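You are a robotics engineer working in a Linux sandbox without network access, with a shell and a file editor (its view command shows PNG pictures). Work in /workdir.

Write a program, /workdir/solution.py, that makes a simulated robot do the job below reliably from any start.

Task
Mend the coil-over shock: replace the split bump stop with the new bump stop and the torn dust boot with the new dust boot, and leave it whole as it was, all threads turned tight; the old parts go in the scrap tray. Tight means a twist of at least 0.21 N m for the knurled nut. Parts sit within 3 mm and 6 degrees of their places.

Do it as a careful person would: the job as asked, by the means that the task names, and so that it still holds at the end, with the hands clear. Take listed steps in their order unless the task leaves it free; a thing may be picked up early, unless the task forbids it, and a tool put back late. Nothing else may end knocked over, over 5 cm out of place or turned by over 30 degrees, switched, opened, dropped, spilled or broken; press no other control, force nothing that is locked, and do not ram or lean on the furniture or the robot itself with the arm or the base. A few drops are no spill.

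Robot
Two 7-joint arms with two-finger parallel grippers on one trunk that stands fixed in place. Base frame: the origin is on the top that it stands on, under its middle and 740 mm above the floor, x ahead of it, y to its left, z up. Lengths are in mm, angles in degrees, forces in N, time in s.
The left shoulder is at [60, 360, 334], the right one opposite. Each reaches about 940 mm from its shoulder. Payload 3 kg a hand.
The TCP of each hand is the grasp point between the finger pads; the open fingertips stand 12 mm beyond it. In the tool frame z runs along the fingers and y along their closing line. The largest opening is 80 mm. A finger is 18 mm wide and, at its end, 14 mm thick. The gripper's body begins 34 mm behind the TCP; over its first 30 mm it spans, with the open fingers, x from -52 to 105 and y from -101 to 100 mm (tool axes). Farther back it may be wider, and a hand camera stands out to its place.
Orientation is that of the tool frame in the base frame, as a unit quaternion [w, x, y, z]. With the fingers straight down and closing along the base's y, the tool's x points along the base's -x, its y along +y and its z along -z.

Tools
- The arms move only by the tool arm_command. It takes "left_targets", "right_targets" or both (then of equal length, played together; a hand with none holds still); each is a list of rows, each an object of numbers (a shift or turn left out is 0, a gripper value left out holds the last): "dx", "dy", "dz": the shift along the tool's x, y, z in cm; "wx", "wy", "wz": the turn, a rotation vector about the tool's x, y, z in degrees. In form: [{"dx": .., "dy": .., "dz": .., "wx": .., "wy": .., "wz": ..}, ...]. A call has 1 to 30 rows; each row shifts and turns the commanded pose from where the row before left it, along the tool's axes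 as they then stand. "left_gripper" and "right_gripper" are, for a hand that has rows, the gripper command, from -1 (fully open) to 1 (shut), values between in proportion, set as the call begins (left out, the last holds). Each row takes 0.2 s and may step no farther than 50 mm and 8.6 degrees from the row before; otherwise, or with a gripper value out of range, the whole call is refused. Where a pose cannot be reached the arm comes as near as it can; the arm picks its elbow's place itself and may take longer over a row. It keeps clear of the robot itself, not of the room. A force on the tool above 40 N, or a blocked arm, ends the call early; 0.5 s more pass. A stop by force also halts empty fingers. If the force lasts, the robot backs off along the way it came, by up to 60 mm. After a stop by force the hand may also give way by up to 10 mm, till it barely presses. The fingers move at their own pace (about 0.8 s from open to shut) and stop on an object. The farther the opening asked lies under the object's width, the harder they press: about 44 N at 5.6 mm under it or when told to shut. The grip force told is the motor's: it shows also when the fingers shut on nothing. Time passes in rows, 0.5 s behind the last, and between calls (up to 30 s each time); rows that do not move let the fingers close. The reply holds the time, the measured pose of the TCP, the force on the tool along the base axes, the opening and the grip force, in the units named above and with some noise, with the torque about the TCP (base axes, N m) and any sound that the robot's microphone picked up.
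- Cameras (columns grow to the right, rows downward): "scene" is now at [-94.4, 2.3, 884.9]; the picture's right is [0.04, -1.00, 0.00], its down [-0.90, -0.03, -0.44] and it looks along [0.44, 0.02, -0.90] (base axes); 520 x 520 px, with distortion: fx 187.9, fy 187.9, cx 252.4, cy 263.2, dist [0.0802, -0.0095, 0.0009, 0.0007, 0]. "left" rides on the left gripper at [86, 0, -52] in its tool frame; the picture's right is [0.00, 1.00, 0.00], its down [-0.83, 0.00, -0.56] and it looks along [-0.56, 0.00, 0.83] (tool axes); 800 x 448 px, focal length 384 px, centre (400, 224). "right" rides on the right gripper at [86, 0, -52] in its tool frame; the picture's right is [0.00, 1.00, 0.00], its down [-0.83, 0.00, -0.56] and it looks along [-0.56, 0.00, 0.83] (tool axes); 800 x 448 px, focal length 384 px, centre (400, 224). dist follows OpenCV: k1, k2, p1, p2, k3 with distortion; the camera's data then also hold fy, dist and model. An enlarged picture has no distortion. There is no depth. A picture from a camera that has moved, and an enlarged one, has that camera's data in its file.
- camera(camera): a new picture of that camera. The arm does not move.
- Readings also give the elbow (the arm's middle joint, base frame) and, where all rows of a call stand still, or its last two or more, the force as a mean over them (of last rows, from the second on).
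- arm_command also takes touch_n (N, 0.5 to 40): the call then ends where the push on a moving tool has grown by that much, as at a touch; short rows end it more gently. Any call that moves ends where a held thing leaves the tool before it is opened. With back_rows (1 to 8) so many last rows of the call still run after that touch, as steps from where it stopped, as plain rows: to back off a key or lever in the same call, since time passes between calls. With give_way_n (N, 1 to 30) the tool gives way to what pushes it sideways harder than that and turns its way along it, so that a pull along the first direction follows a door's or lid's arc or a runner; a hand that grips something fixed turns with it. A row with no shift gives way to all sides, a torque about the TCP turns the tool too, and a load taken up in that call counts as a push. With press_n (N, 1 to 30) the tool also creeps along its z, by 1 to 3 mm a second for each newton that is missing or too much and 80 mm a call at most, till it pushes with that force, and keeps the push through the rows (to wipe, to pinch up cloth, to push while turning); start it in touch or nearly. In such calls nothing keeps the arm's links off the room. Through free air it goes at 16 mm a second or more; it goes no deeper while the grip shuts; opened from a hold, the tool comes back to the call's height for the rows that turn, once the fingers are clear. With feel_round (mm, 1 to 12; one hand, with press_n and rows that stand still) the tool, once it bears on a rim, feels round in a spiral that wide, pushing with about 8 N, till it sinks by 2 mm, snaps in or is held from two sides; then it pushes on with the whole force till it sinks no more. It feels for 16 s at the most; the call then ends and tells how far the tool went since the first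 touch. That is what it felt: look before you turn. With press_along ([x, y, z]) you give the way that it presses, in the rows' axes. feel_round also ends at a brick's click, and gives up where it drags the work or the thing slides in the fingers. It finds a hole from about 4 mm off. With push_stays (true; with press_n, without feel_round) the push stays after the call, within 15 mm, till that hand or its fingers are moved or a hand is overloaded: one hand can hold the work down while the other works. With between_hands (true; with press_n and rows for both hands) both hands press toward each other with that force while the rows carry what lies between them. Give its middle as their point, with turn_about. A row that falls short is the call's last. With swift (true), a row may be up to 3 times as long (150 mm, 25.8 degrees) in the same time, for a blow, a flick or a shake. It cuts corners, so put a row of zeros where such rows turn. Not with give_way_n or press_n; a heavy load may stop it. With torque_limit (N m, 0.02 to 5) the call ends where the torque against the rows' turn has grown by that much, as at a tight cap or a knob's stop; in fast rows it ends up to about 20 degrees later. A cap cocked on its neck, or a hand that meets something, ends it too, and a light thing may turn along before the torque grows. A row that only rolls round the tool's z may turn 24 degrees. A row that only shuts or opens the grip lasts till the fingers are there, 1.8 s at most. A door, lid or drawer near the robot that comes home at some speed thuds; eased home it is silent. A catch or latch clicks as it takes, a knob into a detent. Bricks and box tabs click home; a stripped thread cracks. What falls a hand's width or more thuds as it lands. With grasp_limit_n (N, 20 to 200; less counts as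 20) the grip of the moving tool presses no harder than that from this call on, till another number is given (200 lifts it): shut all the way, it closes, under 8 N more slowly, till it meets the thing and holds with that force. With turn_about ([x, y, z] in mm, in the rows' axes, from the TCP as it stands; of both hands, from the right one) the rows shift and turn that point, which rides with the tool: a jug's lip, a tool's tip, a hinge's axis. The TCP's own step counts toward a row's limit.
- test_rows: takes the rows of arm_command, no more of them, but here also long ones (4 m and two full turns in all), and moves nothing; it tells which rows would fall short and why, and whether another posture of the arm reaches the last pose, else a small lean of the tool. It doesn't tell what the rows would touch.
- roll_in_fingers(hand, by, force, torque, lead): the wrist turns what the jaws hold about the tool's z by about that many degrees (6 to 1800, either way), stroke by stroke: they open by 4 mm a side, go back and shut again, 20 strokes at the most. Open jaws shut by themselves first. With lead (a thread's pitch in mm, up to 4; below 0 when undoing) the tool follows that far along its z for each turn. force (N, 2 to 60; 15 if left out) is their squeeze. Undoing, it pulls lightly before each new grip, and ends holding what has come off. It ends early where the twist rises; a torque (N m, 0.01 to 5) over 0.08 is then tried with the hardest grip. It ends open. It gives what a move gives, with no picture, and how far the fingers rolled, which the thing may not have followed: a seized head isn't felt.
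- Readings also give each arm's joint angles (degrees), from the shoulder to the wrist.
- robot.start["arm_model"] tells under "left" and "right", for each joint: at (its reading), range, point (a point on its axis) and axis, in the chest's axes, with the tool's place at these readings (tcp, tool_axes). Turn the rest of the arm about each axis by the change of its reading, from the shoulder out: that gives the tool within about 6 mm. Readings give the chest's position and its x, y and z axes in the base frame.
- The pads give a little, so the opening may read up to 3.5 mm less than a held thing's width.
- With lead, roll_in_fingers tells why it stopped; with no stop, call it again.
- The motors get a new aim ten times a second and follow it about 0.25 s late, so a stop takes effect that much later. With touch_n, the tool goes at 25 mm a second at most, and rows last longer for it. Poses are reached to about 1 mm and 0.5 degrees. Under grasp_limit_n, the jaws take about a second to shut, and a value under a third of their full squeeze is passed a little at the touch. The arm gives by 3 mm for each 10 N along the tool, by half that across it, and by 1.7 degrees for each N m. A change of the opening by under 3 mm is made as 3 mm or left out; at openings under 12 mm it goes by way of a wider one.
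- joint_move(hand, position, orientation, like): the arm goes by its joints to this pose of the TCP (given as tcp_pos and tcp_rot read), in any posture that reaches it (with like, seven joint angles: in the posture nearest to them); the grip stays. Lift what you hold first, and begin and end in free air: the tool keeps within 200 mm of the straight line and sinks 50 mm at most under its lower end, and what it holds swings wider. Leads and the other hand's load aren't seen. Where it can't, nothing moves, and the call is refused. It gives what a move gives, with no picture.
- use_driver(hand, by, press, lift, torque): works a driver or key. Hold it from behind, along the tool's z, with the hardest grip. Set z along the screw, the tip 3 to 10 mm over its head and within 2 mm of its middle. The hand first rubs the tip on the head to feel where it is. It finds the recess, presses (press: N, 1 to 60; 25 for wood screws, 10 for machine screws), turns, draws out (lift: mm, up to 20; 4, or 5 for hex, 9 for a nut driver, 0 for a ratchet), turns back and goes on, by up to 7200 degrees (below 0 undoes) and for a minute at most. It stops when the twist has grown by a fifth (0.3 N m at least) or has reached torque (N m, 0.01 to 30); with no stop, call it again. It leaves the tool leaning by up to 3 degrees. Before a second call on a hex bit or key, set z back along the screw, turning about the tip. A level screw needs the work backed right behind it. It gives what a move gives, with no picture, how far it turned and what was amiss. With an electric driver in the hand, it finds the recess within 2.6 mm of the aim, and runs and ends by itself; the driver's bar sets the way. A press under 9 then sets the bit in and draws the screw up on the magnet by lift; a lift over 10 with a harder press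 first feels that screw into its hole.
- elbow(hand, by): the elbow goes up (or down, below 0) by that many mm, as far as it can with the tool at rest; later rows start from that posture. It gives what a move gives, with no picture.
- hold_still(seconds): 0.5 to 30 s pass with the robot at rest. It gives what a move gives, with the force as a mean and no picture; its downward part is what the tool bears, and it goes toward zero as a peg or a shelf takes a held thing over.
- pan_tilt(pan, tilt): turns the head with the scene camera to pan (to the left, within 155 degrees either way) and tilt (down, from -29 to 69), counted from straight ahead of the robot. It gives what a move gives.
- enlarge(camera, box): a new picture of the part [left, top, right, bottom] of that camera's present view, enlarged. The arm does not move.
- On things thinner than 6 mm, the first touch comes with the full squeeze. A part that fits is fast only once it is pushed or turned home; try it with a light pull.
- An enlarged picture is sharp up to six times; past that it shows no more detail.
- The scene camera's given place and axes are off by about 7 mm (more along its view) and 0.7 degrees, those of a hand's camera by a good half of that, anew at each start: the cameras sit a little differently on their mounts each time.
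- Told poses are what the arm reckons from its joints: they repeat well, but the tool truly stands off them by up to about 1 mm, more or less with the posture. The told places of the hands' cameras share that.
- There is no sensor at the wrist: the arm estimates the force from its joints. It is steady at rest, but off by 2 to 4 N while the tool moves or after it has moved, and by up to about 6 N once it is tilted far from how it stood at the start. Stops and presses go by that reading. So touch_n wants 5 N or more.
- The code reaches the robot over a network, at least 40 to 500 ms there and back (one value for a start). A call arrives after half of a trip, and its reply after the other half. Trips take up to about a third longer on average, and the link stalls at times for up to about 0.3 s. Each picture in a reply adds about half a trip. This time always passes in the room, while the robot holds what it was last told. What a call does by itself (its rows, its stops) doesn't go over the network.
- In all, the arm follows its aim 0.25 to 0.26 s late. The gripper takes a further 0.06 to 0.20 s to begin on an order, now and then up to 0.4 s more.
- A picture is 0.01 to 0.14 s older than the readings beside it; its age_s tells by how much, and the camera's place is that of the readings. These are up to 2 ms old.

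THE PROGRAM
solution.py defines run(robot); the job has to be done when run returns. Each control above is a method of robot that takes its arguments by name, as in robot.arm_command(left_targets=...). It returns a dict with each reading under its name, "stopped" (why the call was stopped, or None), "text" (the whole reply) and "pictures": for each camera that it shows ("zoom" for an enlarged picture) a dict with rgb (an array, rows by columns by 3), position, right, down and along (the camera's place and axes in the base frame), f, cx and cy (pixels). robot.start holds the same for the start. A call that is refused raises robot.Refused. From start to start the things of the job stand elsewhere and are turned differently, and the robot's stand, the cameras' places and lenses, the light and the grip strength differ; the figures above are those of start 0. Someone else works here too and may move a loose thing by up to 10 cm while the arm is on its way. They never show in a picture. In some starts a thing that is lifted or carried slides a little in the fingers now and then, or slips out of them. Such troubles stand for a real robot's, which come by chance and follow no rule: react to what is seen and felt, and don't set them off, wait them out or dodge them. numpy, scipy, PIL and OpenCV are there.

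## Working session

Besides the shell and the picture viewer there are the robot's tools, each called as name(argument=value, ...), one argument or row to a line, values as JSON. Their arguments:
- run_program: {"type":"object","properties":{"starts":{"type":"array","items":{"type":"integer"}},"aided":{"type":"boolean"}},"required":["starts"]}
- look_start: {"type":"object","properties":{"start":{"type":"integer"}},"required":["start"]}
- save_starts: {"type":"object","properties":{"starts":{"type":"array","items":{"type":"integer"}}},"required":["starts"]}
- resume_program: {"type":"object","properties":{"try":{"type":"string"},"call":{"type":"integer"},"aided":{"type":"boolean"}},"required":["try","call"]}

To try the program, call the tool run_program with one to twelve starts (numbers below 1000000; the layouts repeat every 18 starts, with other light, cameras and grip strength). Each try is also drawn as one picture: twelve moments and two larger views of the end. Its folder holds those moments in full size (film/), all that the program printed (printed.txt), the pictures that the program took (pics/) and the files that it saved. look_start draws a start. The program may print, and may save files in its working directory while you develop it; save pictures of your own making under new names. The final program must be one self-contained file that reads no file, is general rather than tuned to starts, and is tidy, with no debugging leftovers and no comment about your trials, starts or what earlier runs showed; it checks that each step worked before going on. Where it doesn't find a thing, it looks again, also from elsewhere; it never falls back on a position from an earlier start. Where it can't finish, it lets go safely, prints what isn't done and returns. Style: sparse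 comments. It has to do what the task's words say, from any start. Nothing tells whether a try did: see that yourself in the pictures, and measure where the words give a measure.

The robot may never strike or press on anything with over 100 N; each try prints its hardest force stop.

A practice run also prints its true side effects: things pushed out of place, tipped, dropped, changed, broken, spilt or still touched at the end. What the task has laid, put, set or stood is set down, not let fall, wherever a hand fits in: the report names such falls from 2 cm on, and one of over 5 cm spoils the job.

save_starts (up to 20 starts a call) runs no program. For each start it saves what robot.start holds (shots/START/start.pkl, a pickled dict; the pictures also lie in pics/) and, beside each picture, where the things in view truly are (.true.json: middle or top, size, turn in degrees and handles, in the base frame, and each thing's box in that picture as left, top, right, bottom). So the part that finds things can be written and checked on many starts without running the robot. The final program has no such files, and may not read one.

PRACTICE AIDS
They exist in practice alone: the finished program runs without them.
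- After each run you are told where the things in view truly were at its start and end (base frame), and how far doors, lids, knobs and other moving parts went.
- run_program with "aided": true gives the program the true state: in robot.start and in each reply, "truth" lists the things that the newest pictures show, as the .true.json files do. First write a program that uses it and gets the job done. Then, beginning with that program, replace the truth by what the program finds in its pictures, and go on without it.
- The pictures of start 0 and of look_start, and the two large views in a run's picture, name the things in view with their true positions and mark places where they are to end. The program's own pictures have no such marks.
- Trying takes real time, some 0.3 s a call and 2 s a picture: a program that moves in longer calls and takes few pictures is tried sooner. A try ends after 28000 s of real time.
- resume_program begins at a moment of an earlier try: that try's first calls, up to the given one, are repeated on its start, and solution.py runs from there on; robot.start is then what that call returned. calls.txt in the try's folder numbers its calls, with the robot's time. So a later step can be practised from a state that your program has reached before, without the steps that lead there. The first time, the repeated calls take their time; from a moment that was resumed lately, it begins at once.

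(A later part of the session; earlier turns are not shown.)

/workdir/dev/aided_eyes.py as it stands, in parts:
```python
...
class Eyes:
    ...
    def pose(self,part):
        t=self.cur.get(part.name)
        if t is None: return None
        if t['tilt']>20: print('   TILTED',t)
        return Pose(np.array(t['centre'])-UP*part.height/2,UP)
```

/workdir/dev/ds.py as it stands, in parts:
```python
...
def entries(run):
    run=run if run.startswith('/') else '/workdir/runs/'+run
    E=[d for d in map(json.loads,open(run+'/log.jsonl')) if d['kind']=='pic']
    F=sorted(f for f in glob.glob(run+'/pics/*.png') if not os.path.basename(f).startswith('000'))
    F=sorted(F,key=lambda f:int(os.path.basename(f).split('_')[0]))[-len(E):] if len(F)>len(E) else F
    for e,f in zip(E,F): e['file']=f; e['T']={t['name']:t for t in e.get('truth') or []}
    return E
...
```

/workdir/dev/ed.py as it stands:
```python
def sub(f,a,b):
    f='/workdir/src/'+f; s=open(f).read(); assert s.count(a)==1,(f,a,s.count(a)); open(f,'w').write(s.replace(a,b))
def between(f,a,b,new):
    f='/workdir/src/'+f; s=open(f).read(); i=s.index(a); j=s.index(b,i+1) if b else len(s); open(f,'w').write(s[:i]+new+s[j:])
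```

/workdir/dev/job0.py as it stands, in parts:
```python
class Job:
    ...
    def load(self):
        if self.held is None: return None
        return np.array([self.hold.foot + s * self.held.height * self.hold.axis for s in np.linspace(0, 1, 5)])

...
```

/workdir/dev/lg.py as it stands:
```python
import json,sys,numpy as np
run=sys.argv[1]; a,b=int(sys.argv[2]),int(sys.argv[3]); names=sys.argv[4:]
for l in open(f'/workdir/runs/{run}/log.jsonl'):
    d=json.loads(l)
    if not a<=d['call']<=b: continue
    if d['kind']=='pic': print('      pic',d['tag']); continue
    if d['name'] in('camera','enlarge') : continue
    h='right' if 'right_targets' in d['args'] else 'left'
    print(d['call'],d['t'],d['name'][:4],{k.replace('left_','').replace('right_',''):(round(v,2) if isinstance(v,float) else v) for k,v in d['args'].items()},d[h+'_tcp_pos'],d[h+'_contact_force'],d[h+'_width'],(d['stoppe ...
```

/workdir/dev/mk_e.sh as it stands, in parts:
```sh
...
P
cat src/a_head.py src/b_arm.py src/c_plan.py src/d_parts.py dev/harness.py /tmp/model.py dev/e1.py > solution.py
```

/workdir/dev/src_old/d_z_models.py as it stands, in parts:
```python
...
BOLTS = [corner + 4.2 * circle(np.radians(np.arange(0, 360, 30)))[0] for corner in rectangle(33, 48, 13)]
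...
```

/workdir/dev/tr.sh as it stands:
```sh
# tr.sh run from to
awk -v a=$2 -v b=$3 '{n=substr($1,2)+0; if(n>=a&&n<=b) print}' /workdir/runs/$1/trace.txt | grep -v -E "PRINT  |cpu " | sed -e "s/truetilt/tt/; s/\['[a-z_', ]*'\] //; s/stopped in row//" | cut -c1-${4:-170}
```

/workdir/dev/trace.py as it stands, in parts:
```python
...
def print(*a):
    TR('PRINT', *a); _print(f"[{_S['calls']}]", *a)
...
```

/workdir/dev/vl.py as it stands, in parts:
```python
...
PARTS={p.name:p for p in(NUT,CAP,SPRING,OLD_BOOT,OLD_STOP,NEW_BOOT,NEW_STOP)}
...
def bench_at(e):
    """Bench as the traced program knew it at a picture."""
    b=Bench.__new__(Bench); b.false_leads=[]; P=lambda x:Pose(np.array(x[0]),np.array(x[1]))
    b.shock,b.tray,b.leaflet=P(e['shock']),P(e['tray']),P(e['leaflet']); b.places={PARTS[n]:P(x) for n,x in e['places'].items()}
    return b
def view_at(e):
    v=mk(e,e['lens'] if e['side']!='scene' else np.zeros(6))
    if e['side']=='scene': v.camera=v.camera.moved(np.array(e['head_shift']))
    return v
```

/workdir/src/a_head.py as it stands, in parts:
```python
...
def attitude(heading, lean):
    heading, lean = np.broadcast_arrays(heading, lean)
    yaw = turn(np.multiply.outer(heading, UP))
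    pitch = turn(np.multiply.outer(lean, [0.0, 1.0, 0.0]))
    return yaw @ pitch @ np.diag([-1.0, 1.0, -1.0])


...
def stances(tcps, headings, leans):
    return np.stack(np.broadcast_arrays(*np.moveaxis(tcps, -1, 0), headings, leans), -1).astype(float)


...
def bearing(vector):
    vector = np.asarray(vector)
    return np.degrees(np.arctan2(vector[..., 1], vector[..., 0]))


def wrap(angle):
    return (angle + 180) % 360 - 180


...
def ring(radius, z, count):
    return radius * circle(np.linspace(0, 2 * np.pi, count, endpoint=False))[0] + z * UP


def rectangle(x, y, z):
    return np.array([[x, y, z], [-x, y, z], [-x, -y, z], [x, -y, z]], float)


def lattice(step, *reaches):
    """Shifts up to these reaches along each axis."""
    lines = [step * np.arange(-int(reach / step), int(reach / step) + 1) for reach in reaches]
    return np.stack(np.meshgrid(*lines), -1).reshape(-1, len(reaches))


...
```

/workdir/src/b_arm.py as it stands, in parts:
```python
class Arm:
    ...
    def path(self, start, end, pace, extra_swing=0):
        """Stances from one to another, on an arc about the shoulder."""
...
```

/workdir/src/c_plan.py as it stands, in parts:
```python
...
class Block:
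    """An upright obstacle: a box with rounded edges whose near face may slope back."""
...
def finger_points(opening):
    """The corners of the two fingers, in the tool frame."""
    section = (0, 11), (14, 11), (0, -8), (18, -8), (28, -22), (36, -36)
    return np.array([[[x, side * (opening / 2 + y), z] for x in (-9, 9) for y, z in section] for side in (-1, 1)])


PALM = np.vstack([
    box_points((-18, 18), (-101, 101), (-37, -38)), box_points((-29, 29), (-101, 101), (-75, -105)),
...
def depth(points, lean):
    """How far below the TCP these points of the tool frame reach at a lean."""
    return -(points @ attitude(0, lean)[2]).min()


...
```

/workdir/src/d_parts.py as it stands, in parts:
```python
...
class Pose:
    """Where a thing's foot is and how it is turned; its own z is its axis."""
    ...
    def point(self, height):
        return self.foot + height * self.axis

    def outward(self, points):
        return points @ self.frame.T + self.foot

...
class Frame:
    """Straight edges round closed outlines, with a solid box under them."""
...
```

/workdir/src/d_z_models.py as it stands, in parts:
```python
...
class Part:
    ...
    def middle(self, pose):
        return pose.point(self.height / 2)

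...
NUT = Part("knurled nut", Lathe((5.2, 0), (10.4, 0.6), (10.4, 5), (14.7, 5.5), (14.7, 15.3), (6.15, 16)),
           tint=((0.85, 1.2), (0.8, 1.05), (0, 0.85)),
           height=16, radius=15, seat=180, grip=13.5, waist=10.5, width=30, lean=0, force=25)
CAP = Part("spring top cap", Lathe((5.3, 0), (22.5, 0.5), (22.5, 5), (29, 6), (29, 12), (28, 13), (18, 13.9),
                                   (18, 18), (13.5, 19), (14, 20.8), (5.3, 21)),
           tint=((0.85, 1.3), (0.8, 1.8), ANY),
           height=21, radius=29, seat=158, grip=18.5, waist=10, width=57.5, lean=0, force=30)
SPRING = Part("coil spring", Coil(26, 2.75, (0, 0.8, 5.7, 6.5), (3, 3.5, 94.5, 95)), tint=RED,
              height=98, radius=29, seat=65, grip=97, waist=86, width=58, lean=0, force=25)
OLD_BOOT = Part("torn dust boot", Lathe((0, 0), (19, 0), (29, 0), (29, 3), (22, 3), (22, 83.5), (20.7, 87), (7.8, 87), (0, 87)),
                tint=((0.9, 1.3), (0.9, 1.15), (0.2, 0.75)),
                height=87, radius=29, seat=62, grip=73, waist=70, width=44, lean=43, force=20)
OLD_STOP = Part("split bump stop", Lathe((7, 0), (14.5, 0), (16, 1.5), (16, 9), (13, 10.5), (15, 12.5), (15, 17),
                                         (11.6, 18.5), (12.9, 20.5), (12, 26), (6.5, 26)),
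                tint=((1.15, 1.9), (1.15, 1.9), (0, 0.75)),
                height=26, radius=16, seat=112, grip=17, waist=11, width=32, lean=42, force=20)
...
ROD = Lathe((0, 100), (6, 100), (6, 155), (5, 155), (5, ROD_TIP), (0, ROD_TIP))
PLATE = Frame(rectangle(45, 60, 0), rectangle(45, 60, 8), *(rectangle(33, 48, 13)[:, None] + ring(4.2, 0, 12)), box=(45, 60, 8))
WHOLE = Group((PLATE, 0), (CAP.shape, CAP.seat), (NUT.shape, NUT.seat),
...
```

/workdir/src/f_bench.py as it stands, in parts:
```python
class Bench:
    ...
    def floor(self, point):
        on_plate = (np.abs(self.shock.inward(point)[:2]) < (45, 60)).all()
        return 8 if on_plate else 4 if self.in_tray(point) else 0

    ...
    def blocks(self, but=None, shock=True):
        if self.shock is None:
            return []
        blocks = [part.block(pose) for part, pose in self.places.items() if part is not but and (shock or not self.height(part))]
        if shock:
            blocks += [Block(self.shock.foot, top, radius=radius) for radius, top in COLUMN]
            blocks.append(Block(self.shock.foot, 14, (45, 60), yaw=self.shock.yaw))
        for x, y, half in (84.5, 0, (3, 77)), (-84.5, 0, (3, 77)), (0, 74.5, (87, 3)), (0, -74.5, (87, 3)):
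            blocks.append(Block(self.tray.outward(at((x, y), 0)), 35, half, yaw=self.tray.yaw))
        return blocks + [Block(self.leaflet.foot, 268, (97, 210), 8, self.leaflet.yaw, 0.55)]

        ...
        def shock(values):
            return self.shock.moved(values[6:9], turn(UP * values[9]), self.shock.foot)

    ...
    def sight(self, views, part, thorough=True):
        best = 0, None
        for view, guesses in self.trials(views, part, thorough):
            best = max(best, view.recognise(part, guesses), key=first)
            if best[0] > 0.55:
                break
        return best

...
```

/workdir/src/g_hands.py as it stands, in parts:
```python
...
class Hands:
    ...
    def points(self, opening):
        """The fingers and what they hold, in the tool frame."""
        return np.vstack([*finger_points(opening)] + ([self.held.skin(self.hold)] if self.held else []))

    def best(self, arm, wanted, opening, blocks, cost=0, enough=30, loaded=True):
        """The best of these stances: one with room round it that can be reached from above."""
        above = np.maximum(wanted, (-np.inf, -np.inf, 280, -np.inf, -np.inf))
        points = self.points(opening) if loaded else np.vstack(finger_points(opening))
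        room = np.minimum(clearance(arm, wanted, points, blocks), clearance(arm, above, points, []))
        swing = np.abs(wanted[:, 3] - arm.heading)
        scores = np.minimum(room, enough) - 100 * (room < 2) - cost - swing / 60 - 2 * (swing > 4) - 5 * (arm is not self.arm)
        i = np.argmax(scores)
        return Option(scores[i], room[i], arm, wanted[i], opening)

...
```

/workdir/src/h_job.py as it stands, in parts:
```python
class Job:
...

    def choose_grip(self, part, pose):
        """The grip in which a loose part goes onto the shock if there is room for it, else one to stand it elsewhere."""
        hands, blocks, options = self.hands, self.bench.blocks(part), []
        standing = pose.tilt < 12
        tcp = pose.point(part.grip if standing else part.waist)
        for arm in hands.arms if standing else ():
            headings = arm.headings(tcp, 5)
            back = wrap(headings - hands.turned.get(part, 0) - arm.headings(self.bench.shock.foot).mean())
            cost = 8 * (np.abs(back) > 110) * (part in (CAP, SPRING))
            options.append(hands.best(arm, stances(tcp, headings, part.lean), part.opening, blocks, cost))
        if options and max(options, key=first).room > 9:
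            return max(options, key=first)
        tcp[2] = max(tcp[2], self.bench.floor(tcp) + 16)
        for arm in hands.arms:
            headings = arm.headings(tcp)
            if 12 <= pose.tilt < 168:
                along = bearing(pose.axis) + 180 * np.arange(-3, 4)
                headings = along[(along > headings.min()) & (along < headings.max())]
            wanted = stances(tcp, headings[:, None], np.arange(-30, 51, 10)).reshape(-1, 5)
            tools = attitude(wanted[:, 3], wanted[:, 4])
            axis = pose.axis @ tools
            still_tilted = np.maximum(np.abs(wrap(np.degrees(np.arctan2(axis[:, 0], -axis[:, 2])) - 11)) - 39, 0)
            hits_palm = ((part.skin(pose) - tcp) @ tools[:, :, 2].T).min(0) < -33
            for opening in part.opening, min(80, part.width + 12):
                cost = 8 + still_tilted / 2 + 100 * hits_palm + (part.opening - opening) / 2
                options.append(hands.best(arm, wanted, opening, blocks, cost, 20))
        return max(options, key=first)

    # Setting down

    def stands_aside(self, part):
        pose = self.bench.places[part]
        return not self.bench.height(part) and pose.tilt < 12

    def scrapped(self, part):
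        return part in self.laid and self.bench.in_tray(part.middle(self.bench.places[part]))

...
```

View /tmp/m.png

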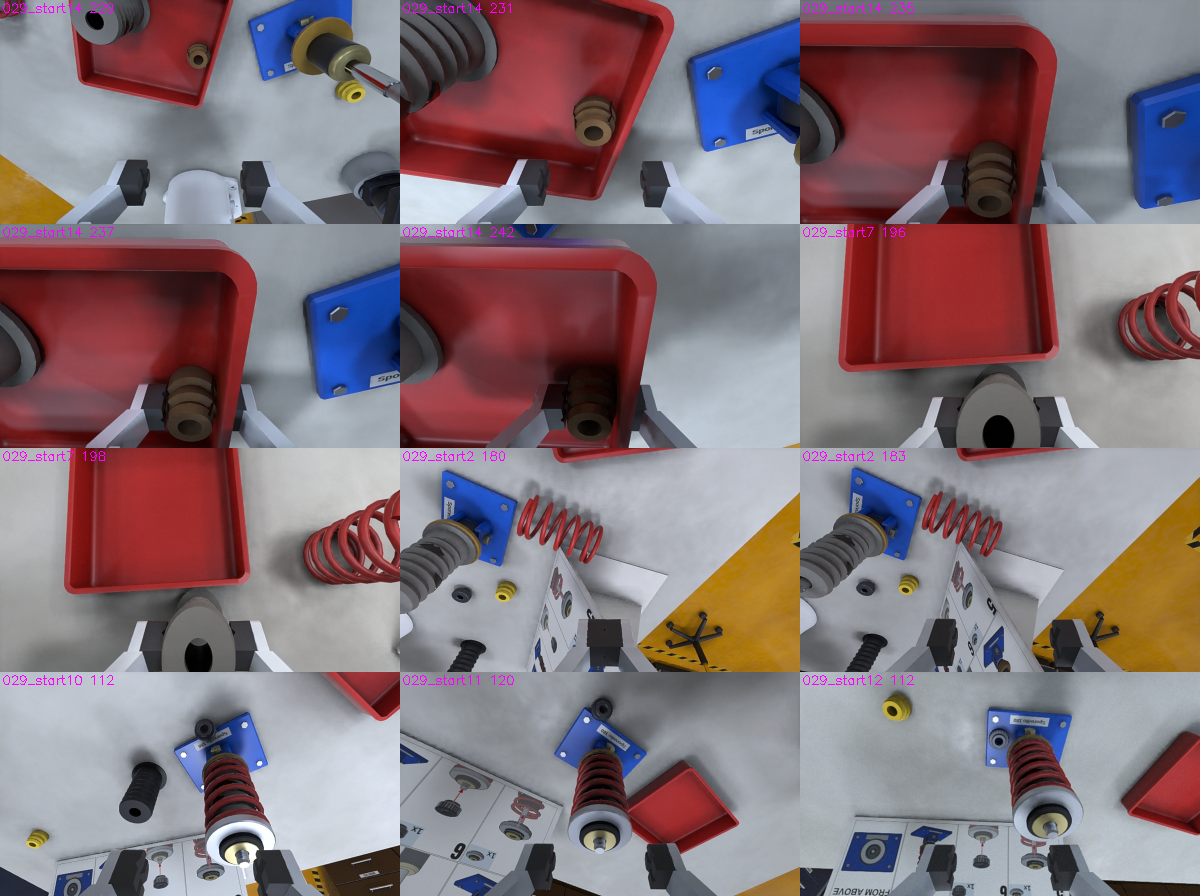

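```bash
cd /workdir; sh dev/tr.sh 029_start3 118 126; sh dev/tr.sh 029_start3 208 245;  python3 dev/lg.py 029_start3 209 217 split | cut -c1-200; echo; sh dev/tr.sh 029_start13 150 200 | grep -v "choose_grip [nks]"
```

```text
[120 199s]   hold spring top cap w 55.8 [0.03, -0.17, 7.61] lean 0.27 at [330.5, -1.0, 169.1] tilt 0 err [-0.5, -1.0, 0.1] tt 0
[121 201s] stop:  2 (left hand): the held thing left the tool; the comman | take_off/lift/move
[122 201s] PRINT Trying again to take off the spring top cap: it slipped out of the fingers
[124 205s] find spring top cap
[125 205s]   see spring top cap 0.38 NO at [700.4, 220.3, 18.1] tilt 151 err [371.4, 220.3, -150.9] tt 0
[125 205s] inspect spring top cap
[208 325s]   hold split bump stop w 30.4 [-1.54, -0.59, 2.98] lean 42.49 at [330.2, -1.0, 125.6] tilt 0 err [0.2, -1.0, 0.6] tt 0
[210 330s]   hold split bump stop w 30.4 [-1.59, -0.08, 2.39] lean 42.77 at [330.4, -0.8, 219.6] tilt 1 err [0.4, -0.8, 0.6] tt 0
[210 330s] set_down split bump stop
[210 330s]   choose_tray_spot split bump stop left [339.0, 253.09, 22.97, -10.96, 29.94] room 8.17 open 54
[211 332s] INJECT drop of split bump stop
[212 334s] heard: thud
[214 336s] PRINT Trying again to put the split bump stop in the scrap tray: it slipped out of the fingers
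[216 339s] find split bump stop
[217 339s]   see split bump stop 0.57 OK at [422.1, 120.3, 13.0] tilt 180 err [92.1, 120.3, -206.0] tt 0 (stale)
[217 339s] pick_up split bump stop
[217 339s]   choose_grip split bump stop left [422.09, 120.29, 16.0, -193.49, -30.0] room 18.09 open 54
[220 348s]   see split bump stop 0.0 NO none
[220 348s] PRINT Trying again to put the split bump stop in the scrap tray: it is not where it was
[222 351s] find split bump stop
[223 351s]   see split bump stop 0.31 NO at [101.9, 599.5, 13.8] tilt 152 err [-228.1, 599.5, -205.2] tt 0 (stale)
[223 351s] inspect split bump stop
[225 356s]   see split bump stop 0.02 NO at [330.6, -0.7, 123.0] tilt 0 err [0.6, -0.7, -96.0] tt 0 (stale)
[227 360s]   see split bump stop 0.02 NO at [330.6, -0.8, 121.8] tilt 0 err [0.6, -0.8, -97.2] tt 0 (stale)
[234 364s]   see split bump stop 0.68 OK at [421.8, 119.4, 13.0] tilt 180 err [91.8, 119.4, -206.0] tt 0 (stale)
[234 364s] sweep split bump stop
[234 364s] pick_up split bump stop
[234 364s]   choose_grip split bump stop left [421.78, 119.39, 16.0, -183.62, -30.0] room 17.96 open 54
[237 374s]   see split bump stop 0.0 NO none
[237 374s] PRINT Trying again to put the split bump stop in the scrap tray: it is not where it was
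[239 377s] find split bump stop
[240 377s]   see split bump stop 0.24 NO at [110.4, 582.1, 19.7] tilt 32 err [-219.6, 582.1, -199.3] tt 0 (stale)
[240 377s] inspect split bump stop
[242 382s]   see split bump stop 0.02 NO at [330.6, -0.9, 122.0] tilt 0 err [0.6, -0.9, -97.0] tt 0 (stale)
[244 386s]   see split bump stop 0.03 NO at [330.5, -0.8, 121.5] tilt 0 err [0.5, -0.8, -97.5] tt 0 (stale)
209 329.9 arm_ {'targets': 3, 'touch_n': 12} [330.6, -0.4, 222.4] [0.9, 2.1, 0.6] 30.4  [([330.0, 0.0, 219.0], 0)]
      pic take_off/check_hold
211 332.3 arm_ {'targets': 1} [330.4, -0.2, 233.6] [-0.2, 1.2, 0.9] 30.4  [([330.0, 0.0, 226.0], 0)]
212 333.6 arm_ {'targets': 3, 'gripper': -0.15} [354.5, 84.6, 234.0] [1.2, 0.9, 0.1] 45.6  [([425.0, 124.0, 16.0], 162)]
213 336.1 arm_ {'targets': 1, 'gripper': 1.0} [354.9, 84.1, 234.5] [0.3, 1.0, 1.4] 0.0  []
      pic scrap/set_down/travel/go/check_hold
215 337.8 arm_ {'targets': 1, 'gripper': -0.3} [354.9, 84.1, 234.4] [0.3, 1.0, 1.4] 52.3  []
216 338.7 arm_ {'targets': 1, 'touch_n': 15} [354.9, 84.0, 234.4] [-0.4, 1.0, 1.2] 52.3  []
      pic find

[151 282s]   hold coil spring w 57.6 [-0.47, 0.17, 48.03] lean -0.13 at [331.5, 50.6, 253.6] tilt 0 err [1.5, 0.6, 0.6] tt 0
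[151 282s] set_down coil spring
[151 282s]   choose_spot coil spring left [315.68, -144.79, 96.81, -13.08, -0.13] room 64.39 open 80
[152 286s] INJECT drop of coil spring
[154 290s] heard: thud
[156 294s] PRINT Trying again to take off the coil spring: it slipped out of the fingers
[158 298s] find coil spring
[159 298s]   see coil spring 0.65 OK at [270.1, -173.0, 27.6] tilt 90 err [4.1, 1.0, -1.4] tt 90
[159 298s] pick_up coil spring
[159 298s]   choose_grip coil spring right [298.44, -149.15, 27.52, 40.12, 50.0] room 23.5 open 80
[159 298s] use right
[164 317s]   see coil spring 0.6 OK at [267.2, -173.2, 28.0] tilt 90 err [1.2, 0.8, -1.0] tt 90
[164 317s]   choose_grip coil spring right [295.55, -149.39, 27.84, 40.01, 50.0] room 23.82 open 80
[166 320s]   see coil spring 0.6 OK at [267.2, -172.9, 29.1] tilt 90 err [1.2, 1.1, 0.1] tt 90
[166 320s]   choose_grip coil spring right [295.59, -149.1, 29.03, 39.98, 50.0] room 25.01 open 80
[170 327s]   hold coil spring w 56.6 [22.82, -0.31, 27.99] lean -40.36 at [267.3, -172.9, 28.5] tilt 90 err [1.3, 1.1, 0.5] tt 90
[172 330s]   hold coil spring w 56.6 [22.95, -0.59, 27.99] lean -40.4 at [267.6, -173.2, 53.3] tilt 90 err [1.6, 0.8, 0.3] tt 90
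[172 330s] set_down coil spring
[172 330s]   choose_spot coil spring right [343.86, -71.62, 85.2, 105.49, -40.4] room 27.23 open 80
[176 341s]   hold coil spring w 56.3 [23.45, 0.83, 27.73] lean -40.3 at [343.9, -72.2, 159.7] tilt 0 err [-0.1, -0.2, 2.7] tt 180
[177 341s]   see knurled nut 0.68 OK at [248.8, 0.9, 8.0] tilt 0 err [-1.2, -0.1, 0.0] tt 0
[177 341s]   see spring top cap 0.76 OK at [494.3, 125.9, 10.5] tilt 0 err [-0.7, 0.9, -0.5] tt 0
[179 344s]   hold coil spring w 56.3 [23.14, 0.71, 27.44] lean -40.11 at [342.7, -72.0, 71.2] tilt 0 err [-0.3, 0.0, 2.2] tt 180
[180 347s] stop:  1 (right hand): the force on the tool changed by as muc | set_aside/set_down/lower/move
[183 349s]   see coil spring 0.31 NO at [343.3, -71.8, 48.9] tilt 0 err [-0.7, 0.2, -0.1] tt 180
[183 349s] PRINT Trying again to take off the coil spring: it is not where it was set down
[185 365s] find coil spring
[186 365s]   see coil spring 0.31 NO at [352.0, 222.7, 44.9] tilt 71 err [8.0, 294.7, -4.1] tt 180
[186 365s] inspect coil spring
[188 383s]   see coil spring 0.07 NO at [329.2, 49.2, 111.4] tilt 0 err [-14.8, 121.2, 62.4] tt 180
[190 388s]   see coil spring 0.0 NO at [329.4, 49.2, 110.8] tilt 0 err [-14.6, 121.2, 61.8] tt 180
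[199 398s]   see coil spring 0.6 OK at [340.2, -72.1, 48.7] tilt 0 err [-3.8, -0.1, -0.3] tt 180
[199 398s] sweep coil spring
[199 398s] ===== put the torn dust boot in the scrap tray
[199 398s] take_off torn dust boot
[200 405s] inspect torn dust boot
```

```bash
cd /workdir; for r in runs/029*; do echo "== $r"; awk '/INJECT/{p=$0; sub(/.*drop of /,"",p); on=1; print "  drop",p} /=====/{on=0} on&&/  see /&&index($0,p){s=$0; sub(/.*'"'"'\] /,"",s); sub(p" ","",s); sub(/at \[[^]]*\] /,"",s); sub(/truetilt/,"tt",s); if(c[p]++<6) printf "     %s %s\n",$1,s}' $r/trace.txt; done | cut -c1-90 | head -150
```

```text
== runs/029_start10
  drop knurled nut
     [112 0.6 OK tilt 43 err [5.0, 1.6, -3.5] tt 148
== runs/029_start11
  drop knurled nut
     [120 0.6 OK tilt 158 err [-0.3, 0.3, -1.2] tt 156
== runs/029_start12
  drop knurled nut
     [112 0.64 OK tilt 180 err [0.5, 0.8, -2.0] tt 180
== runs/029_start13
  drop knurled nut
     [110 0.62 OK tilt 0 err [1.7, -0.4, 0.0] tt 0
  drop coil spring
     [159 0.65 OK tilt 90 err [4.1, 1.0, -1.4] tt 90
     [164 0.6 OK tilt 90 err [1.2, 0.8, -1.0] tt 90
     [166 0.6 OK tilt 90 err [1.2, 1.1, 0.1] tt 90
     [183 0.31 NO tilt 0 err [-0.7, 0.2, -0.1] tt 180
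     [186 0.31 NO tilt 71 err [8.0, 294.7, -4.1] tt 180
     [188 0.07 NO tilt 0 err [-14.8, 121.2, 62.4] tt 180
  drop new bump stop
     [261 0.64 OK tilt 0 err [1.2, -1.9, -0.0] tt 0
     [263 0.68 OK tilt 0 err [1.1, -2.1, -0.0] tt 0
     [265 0.67 OK tilt 0 err [1.7, -1.8, 0.1] tt 0
     [282 0.7 OK tilt 0 err [1.0, -1.6, 0.0] tt 0
     [285 0.66 OK tilt 0 err [0.5, -1.6, -0.0] tt 0
     [287 0.67 OK tilt 0 err [0.7, -1.1, 0.0] tt 0
  drop spring top cap
     [371 0.75 OK tilt 0 err [-0.7, -1.3, -0.5] tt 0
     [374 0.7 OK tilt 0 err [0.0, -1.8, -0.5] tt 0
     [376 0.68 OK tilt 0 err [0.3, -3.1, -0.3] tt 0
     [379 0.74 OK tilt 0 err [-0.1, -1.2, -0.6] tt 0
     [381 0.66 OK tilt 0 err [0.4, -0.3, -0.4] tt 0
     [398 0.71 OK tilt 0 err [-0.3, -1.3, -0.5] tt 0
  drop knurled nut
     [438 0.29 NO tilt 56 err [65.6, 159.4, 6.9] tt 0 (stale)
     [440 0.03 NO tilt 0 err [79.2, 48.2, 176.3] tt 0 (stale)
     [442 0.14 NO tilt 0 err [79.3, 48.1, 176.8] tt 0 (stale)
     [450 0.79 OK tilt 0 err [-1.7, -1.3, 0.0] tt 0 (stale)
     [452 0.76 OK tilt 0 err [-1.8, -2.7, 0.0] tt 0 (stale)
== runs/029_start14
  drop knurled nut
     [114 0.7 OK tilt 0 err [-0.9, -0.8, -0.0] tt 0
  drop spring top cap
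     [132 0.73 OK tilt 15 err [-0.2, -0.2, -1.6] tt 15
     [135 0.65 OK tilt 15 err [-1.1, -0.9, -0.5] tt 15
     [137 0.66 OK tilt 15 err [-0.5, -0.6, 0.4] tt 15
     [154 0.78 OK tilt 0 err [-0.4, -0.1, -0.4] tt 0
  drop split bump stop
     [225 0.61 OK tilt 0 err [-1.0, -0.1, -0.0] tt 0
     [229 0.67 OK tilt 0 err [-1.2, -0.1, 0.0] tt 0
     [231 0.65 OK tilt 0 err [-1.3, -0.1, 0.1] tt 0
     [340 0.44 OK tilt 18 err [-1.3, -1.1, -1.0] tt 1
== runs/029_start2
  drop knurled nut
     [113 0.79 OK tilt 0 err [0.4, -0.9, 0.0] tt 0
  drop coil spring
     [183 0.72 OK tilt 90 err [-0.8, -1.6, -0.5] tt 90
== runs/029_start3
  drop knurled nut
     [112 0.78 OK tilt 0 err [1.2, -0.4, 0.0] tt 0
  drop spring top cap
     [146 0.66 OK tilt 0 err [0.4, -0.9, -0.5] tt 0
  drop split bump stop
     [217 0.57 OK tilt 180 err [92.1, 120.3, -206.0] tt 0 (stale)
     [220 0.0 NO none
     [223 0.31 NO tilt 152 err [-228.1, 599.5, -205.2] tt 0 (stale)
     [225 0.02 NO tilt 0 err [0.6, -0.7, -96.0] tt 0 (stale)
     [227 0.02 NO tilt 0 err [0.6, -0.8, -97.2] tt 0 (stale)
     [234 0.68 OK tilt 180 err [91.8, 119.4, -206.0] tt 0 (stale)
== runs/029_start4
  drop torn dust boot
     [204 0.67 OK tilt 95 err [0.4, -0.0, -0.1] tt 95
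     [207 0.71 OK tilt 95 err [-0.1, -0.8, -0.3] tt 95
     [209 0.7 OK tilt 95 err [0.2, -0.2, 0.8] tt 95
     [215 0.27 NO tilt 110 err [40.1, -372.2, 8.5] tt 95
     [217 0.04 NO tilt 0 err [-201.3, -449.6, 81.6] tt 95
     [219 0.07 NO tilt 0 err [-201.2, -449.5, 80.0] tt 95
== runs/029_start5
  drop spring top cap
     [136 0.65 OK tilt 0 err [0.0, 0.1, -0.6] tt 0
  drop split bump stop
     [206 0.59 OK tilt 180 err [0.1, 0.7, -0.0] tt 180
     [210 0.59 OK tilt 180 err [-0.7, 0.7, -0.0] tt 180
     [212 0.4 OK tilt 180 err [-0.3, 1.1, -0.1] tt 180
     [229 0.35 NO tilt 103 err [2.5, 0.5, 0.4] tt 90
     [232 0.53 OK tilt 97 err [0.1, -0.1, 1.2] tt 90
  drop spring top cap
     [328 0.71 OK tilt 0 err [0.1, 0.7, -0.6] tt 0
     [331 0.71 OK tilt 0 err [-0.1, 0.7, -0.6] tt 0
     [333 0.78 OK tilt 0 err [-0.2, 1.2, -0.7] tt 0
     [351 0.77 OK tilt 0 err [-0.2, 0.8, -1.2] tt 0
  drop knurled nut
     [370 0.73 OK tilt 0 err [0.1, -0.2, 0.0] tt 0
     [372 0.74 OK tilt 0 err [0.1, -0.2, 0.0] tt 0
     [374 0.58 OK tilt 0 err [0.1, 0.1, -0.0] tt 0
     [395 0.57 OK tilt 0 err [-0.1, 0.7, 0.0] tt 0
     [402 0.6 OK tilt 0 err [-0.1, 0.7, -0.4] tt 0
     [409 0.59 OK tilt 0 err [-0.1, 0.6, -0.6] tt 0
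== runs/029_start6
  drop knurled nut
     [113 0.71 OK tilt 0 err [-1.6, 0.2, 0.0] tt 0
  drop split bump stop
== runs/029_start7
  drop torn dust boot
     [187 0.67 OK tilt 0 err [-0.8, -1.0, -0.5] tt 0
     [190 0.67 OK tilt 0 err [-0.8, -0.8, -0.5] tt 0
     [192 0.66 OK tilt 0 err [-1.0, -1.3, -0.5] tt 0
     [201 0.71 OK tilt 0 err [-0.9, -1.9, -0.5] tt 0
     [204 0.72 OK tilt 0 err [-1.1, -1.7, -0.5] tt 0
     [206 0.69 OK tilt 0 err [-0.9, -1.7, -0.6] tt 0
== runs/029_start8
  drop spring top cap
     [140 0.73 OK tilt 0 err [0.8, 0.8, -0.6] tt 0
  drop coil spring
     [167 0.35 NO tilt 90 err [-34.9, -15.2, -0.7] tt 90
     [169 0.0 NO tilt 0 err [-175.4, -271.9, 87.0] tt 90
     [171 0.0 NO tilt 0 err [-175.6, -271.9, 83.3] tt 90
     [178 0.43 OK tilt 35 err [-49.8, -29.1, 28.5] tt 90
     [181 0.63 OK tilt 90 err [0.1, 0.8, 0.5] tt 90
     [183 0.71 OK tilt 90 err [-0.0, 0.8, -0.9] tt 90
  drop torn dust boot
     [221 0.31 NO tilt 180 err [-9.6, 28.0, -0.5] tt 0
     [223 0.07 NO tilt 0 err [-73.3, -3.8, 61.3] tt 0
     [225 0.03 NO tilt 0 err [-73.4, -4.0, 62.2] tt 0
     [234 0.63 OK tilt 0 err [1.5, 0.4, -0.5] tt 0
     [238 0.68 OK tilt 0 err [1.4, 0.5, -0.5] tt 0
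     [240 0.74 OK tilt 0 err [1.1, 0.8, -0.5] tt 0
```

```bash
cd /workdir; python3 - <<'EOF'
import sys; sys.path.insert(0,'dev')
from ed import *
sub('c_plan.py','''PALM = np.vstack([''','''def jaw_points(opening):
    """The fingers and the gap that their tips close over."""
    return np.vstack([*finger_points(opening), lattice(1, 1, 6, 0) * (9, opening / 13, 0) + (0, 0, 11)])


PALM = np.vstack([''')
sub('g_hands.py','''        return np.vstack([*finger_points(opening)] + ([self.held.skin(self.hold)] if self.held else []))''',
 '''        return np.vstack([jaw_points(opening)] + ([self.held.skin(self.hold)] if self.held else []))''')
sub('g_hands.py','if loaded else np.vstack(finger_points(opening))','if loaded else jaw_points(opening)')
sub('f_bench.py','''            blocks.append(Block(self.shock.foot, 14, (45, 60), yaw=self.shock.yaw))
''','''            blocks += [Block(bolt, 13, radius=4) for bolt in self.shock.outward(BOLTS)]
            blocks.append(Block(self.shock.foot, 6, (45, 60), yaw=self.shock.yaw))
''')
sub('d_z_models.py','''PLATE = Frame(rectangle(45, 60, 0), rectangle(45, 60, 8), *(rectangle(33, 48, 13)[:, None] + ring(4.2, 0, 12)), box=(45, 60, 8))''',
'''BOLTS = rectangle(33, 48, 13)
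PLATE = Frame(rectangle(45, 60, 0), rectangle(45, 60, 8), *(BOLTS[:, None] + ring(4.2, 0, 12)), box=(45, 60, 8))''')
between('h_job.py','    def choose_grip(','    # Setting down','''    def choose_grip(self, part, pose):
        """The grip in which a loose part goes onto the shock if there is room for it, else one to stand it elsewhere."""
        hands, blocks, options = self.hands, self.bench.blocks(part), []
        for arm in hands.arms if pose.tilt < 10 else ():
            headings = arm.headings(pose.foot, 5)
            back = wrap(headings - hands.turned.get(part, 0) - arm.headings(self.bench.shock.foot).mean())
            cost = 8 * (np.abs(back) > 110) * (part in (CAP, SPRING))
            options.append(hands.best(arm, stances(pose.point(part.grip), headings, part.lean), part.opening, blocks, cost))
        if not options or max(options, key=first).room < 9:
            options += [option for arm in hands.arms for option in self.other_grips(arm, part, pose, blocks)]
        return max(options, key=first)

    def other_grips(self, arm, part, pose, blocks):
        """Grips across a part's axis, rated by how near to upright the hand can then turn it."""
        headings = arm.headings(pose.foot, 5)
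        across = np.abs(attitude(headings, 0)[:, :, 1] @ pose.axis)
        headings, leans = headings[across < 0.2][::2 - (across.max() > 0.4)], np.arange(-40, 66, 7)
        heights = [part.waist] if part.height < 40 else [part.waist, part.height / 2, part.height - part.waist]
        tcps = np.array([pose.point(height) for height in heights])
        wanted = stances(tcps[:, None, None], headings[:, None], leans).reshape(-1, 5)
        lowest = self.bench.floor(part.middle(pose)) + 2 + np.array([depth(jaw_points(0), lean) for lean in wanted[:, 4]])
        lowest = np.maximum(lowest, [depth(PALM, lean) + 4 for lean in wanted[:, 4]])
        rise = np.maximum(lowest - wanted[:, 2], 0)
        wanted[:, 2] += rise
        tools = attitude(wanted[:, 3], wanted[:, 4])
        axis, skin = pose.axis @ tools, (part.skin(pose) - wanted[:, None, :3]) @ tools
        still_tilted = np.maximum(np.abs(wrap(np.degrees(np.arctan2(axis[:, 0], -axis[:, 2])) - 15)) - 40, 0)
        blocked = (skin[..., 2].min(1) < -33) & (np.abs(skin[..., 0]).min(1) < 20) | (rise > 13)
        cost = 8 + still_tilted / 4 * (part not in (OLD_BOOT, OLD_STOP)) + rise / 2 + 30 * np.abs(axis[:, 1])
        for opening in part.opening, part.width + 10:
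            usable = wanted[~blocked]
            yield self.hands.best(arm, usable, opening, blocks, cost[~blocked] + (part.opening - opening) / 2, 20)

''')
EOF
cat > dev/pl.py <<'EOF'
from vl import *
for _f in sorted(_g.glob('/workdir/src/[g-z]*.py')) if False else sorted(__import__('glob').glob('/workdir/src/[g-z]*.py')): exec(compile(open(_f).read(),_f,'exec'))
class Stub:
    def __init__(s,n): s.start=pickle.load(open(f'/workdir/shots/{n%18}/start.pkl','rb'))
def job_at(run,call):
    E=entries(run); e=[x for x in E if x['call']==call][0]; n=int(run.split('start')[1])
    job=Job(Stub(n)); b=bench_at(e); b.overview=view_at(E[0]|{'head_shift':e['head_shift']}); job.bench=job.hands.bench=b
    h=job.hands; side=e['side'] if e['side']!='scene' else 'left'; h.arm=h.arms[side=='right']
    if e['held']: h.held=PARTS[e['held'][0]]; h.hold=Pose(np.array(e['held'][1]),np.array(e['held'][2]))
    return job,e
EOF
python3 - <<'EOF'
import sys; sys.path.insert(0,'dev')
from pl import *
for run,call,part in (('029_start10',112,NUT),('029_start11',120,NUT),('029_start12',112,NUT),('029_start2',183,SPRING),('029_start14',231,OLD_STOP),('027_start1',185,OLD_BOOT),('029_start4',209,OLD_BOOT),('029_start13',166,SPRING),('029_start3',217,OLD_STOP)):
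    job,e=job_at(run,call); v=view_at(e); job.bench.places.pop(part,None); s,p=job.bench.sight([v],part); job.bench.places[part]=p
    t0=time.time(); o=job.choose_grip(part,p)
    print(run,part.name,round(s,2),part.middle(p),round(p.tilt),round(bearing(p.axis)),'->',o.arm.side,o.stance,'room',round(o.room,1),'score',round(o.score,1),o.opening,round(time.time()-t0,1))
EOF
```

```text
029_start10 knurled nut 0.6 [281.96  -0.44  11.47] 43 -171 -> left [ 280.28   -0.72   22.66 -172.69   58.  ] room 3.2 score -15.0 52 0.6
029_start11 knurled nut 0.6 [272.74  61.34  11.83] 158 -1 -> right [273.69  61.33  15.83   3.55 -26.  ] room 3.9 score -43.6 52 0.5
029_start12 knurled nut 0.64 [324.5  59.8  16. ] 180 127 -> left [324.5   59.8   23.46 -98.63  58.  ] room -5.1 score -146.0 52 1.2
029_start2 coil spring 0.72 [342.2    7.37  28.53] 90 -2 -> left [305.21   8.36  28.55  -6.42   2.  ] room 4.0 score -24.4 80 0.8
029_start14 split bump stop 0.65 [358.73 233.9   17.09] 0 -26 -> left [358.73 233.9   17.31  57.1    2.  ] room 3.5 score -8.5 54 1.4
027_start1 torn dust boot 0.65 [272.98 324.79  46.06] 134 168 -> left [291.65 320.83  64.45  -9.71  51.  ] room 15.5 score 4.5 66 0.7
029_start4 torn dust boot 0.35 [13.36 48.   43.59] 133 -140 -> right [28.14 60.33 61.81 53.01 65.  ] room -9.0 score -129.8 66 0.5
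029_start13 coil spring 0.62 [ 260.44 -178.51   29.1 ] 90 40 -> right [ 288.8  -154.75   29.01   37.64   51.  ] room 23.4 score 4.6 80 0.6
029_start3 split bump stop 0.57 [422.09 120.29  13.01] 180 22 -> left [422.09 120.29  15.01  -3.49   2.  ] room 21.1 score 11.9 54 1.3
```

```bash
cd /workdir; ls; wc -l src/*; cat dev/mk.sh
```

```text
dev
pics
runs
shots
solution.py
src
start0
   90 src/a_head.py
  164 src/b_arm.py
   82 src/c_plan.py
  127 src/d_parts.py
   81 src/d_z_models.py
  196 src/e_view.py
  186 src/f_bench.py
  163 src/g_hands.py
  439 src/h_job.py
 1528 total
cd /workdir
python3 - "$@" <<'P'
import glob,sys
text="\n\n\n".join(open(f).read().strip("\n") for f in sorted(glob.glob("src/*.py")))+"\n"
if sys.argv[1]!="final": text+=open("dev/trace.py").read()
if sys.argv[1]=="drop": text+=f"\nSEED={sys.argv[2]}\nCHANCE={sys.argv[3]}\n"+open("dev/drop.py").read()
open("solution.py","w").write(text)
compile(text,"solution.py","exec")
P
wc -l solution.py
```

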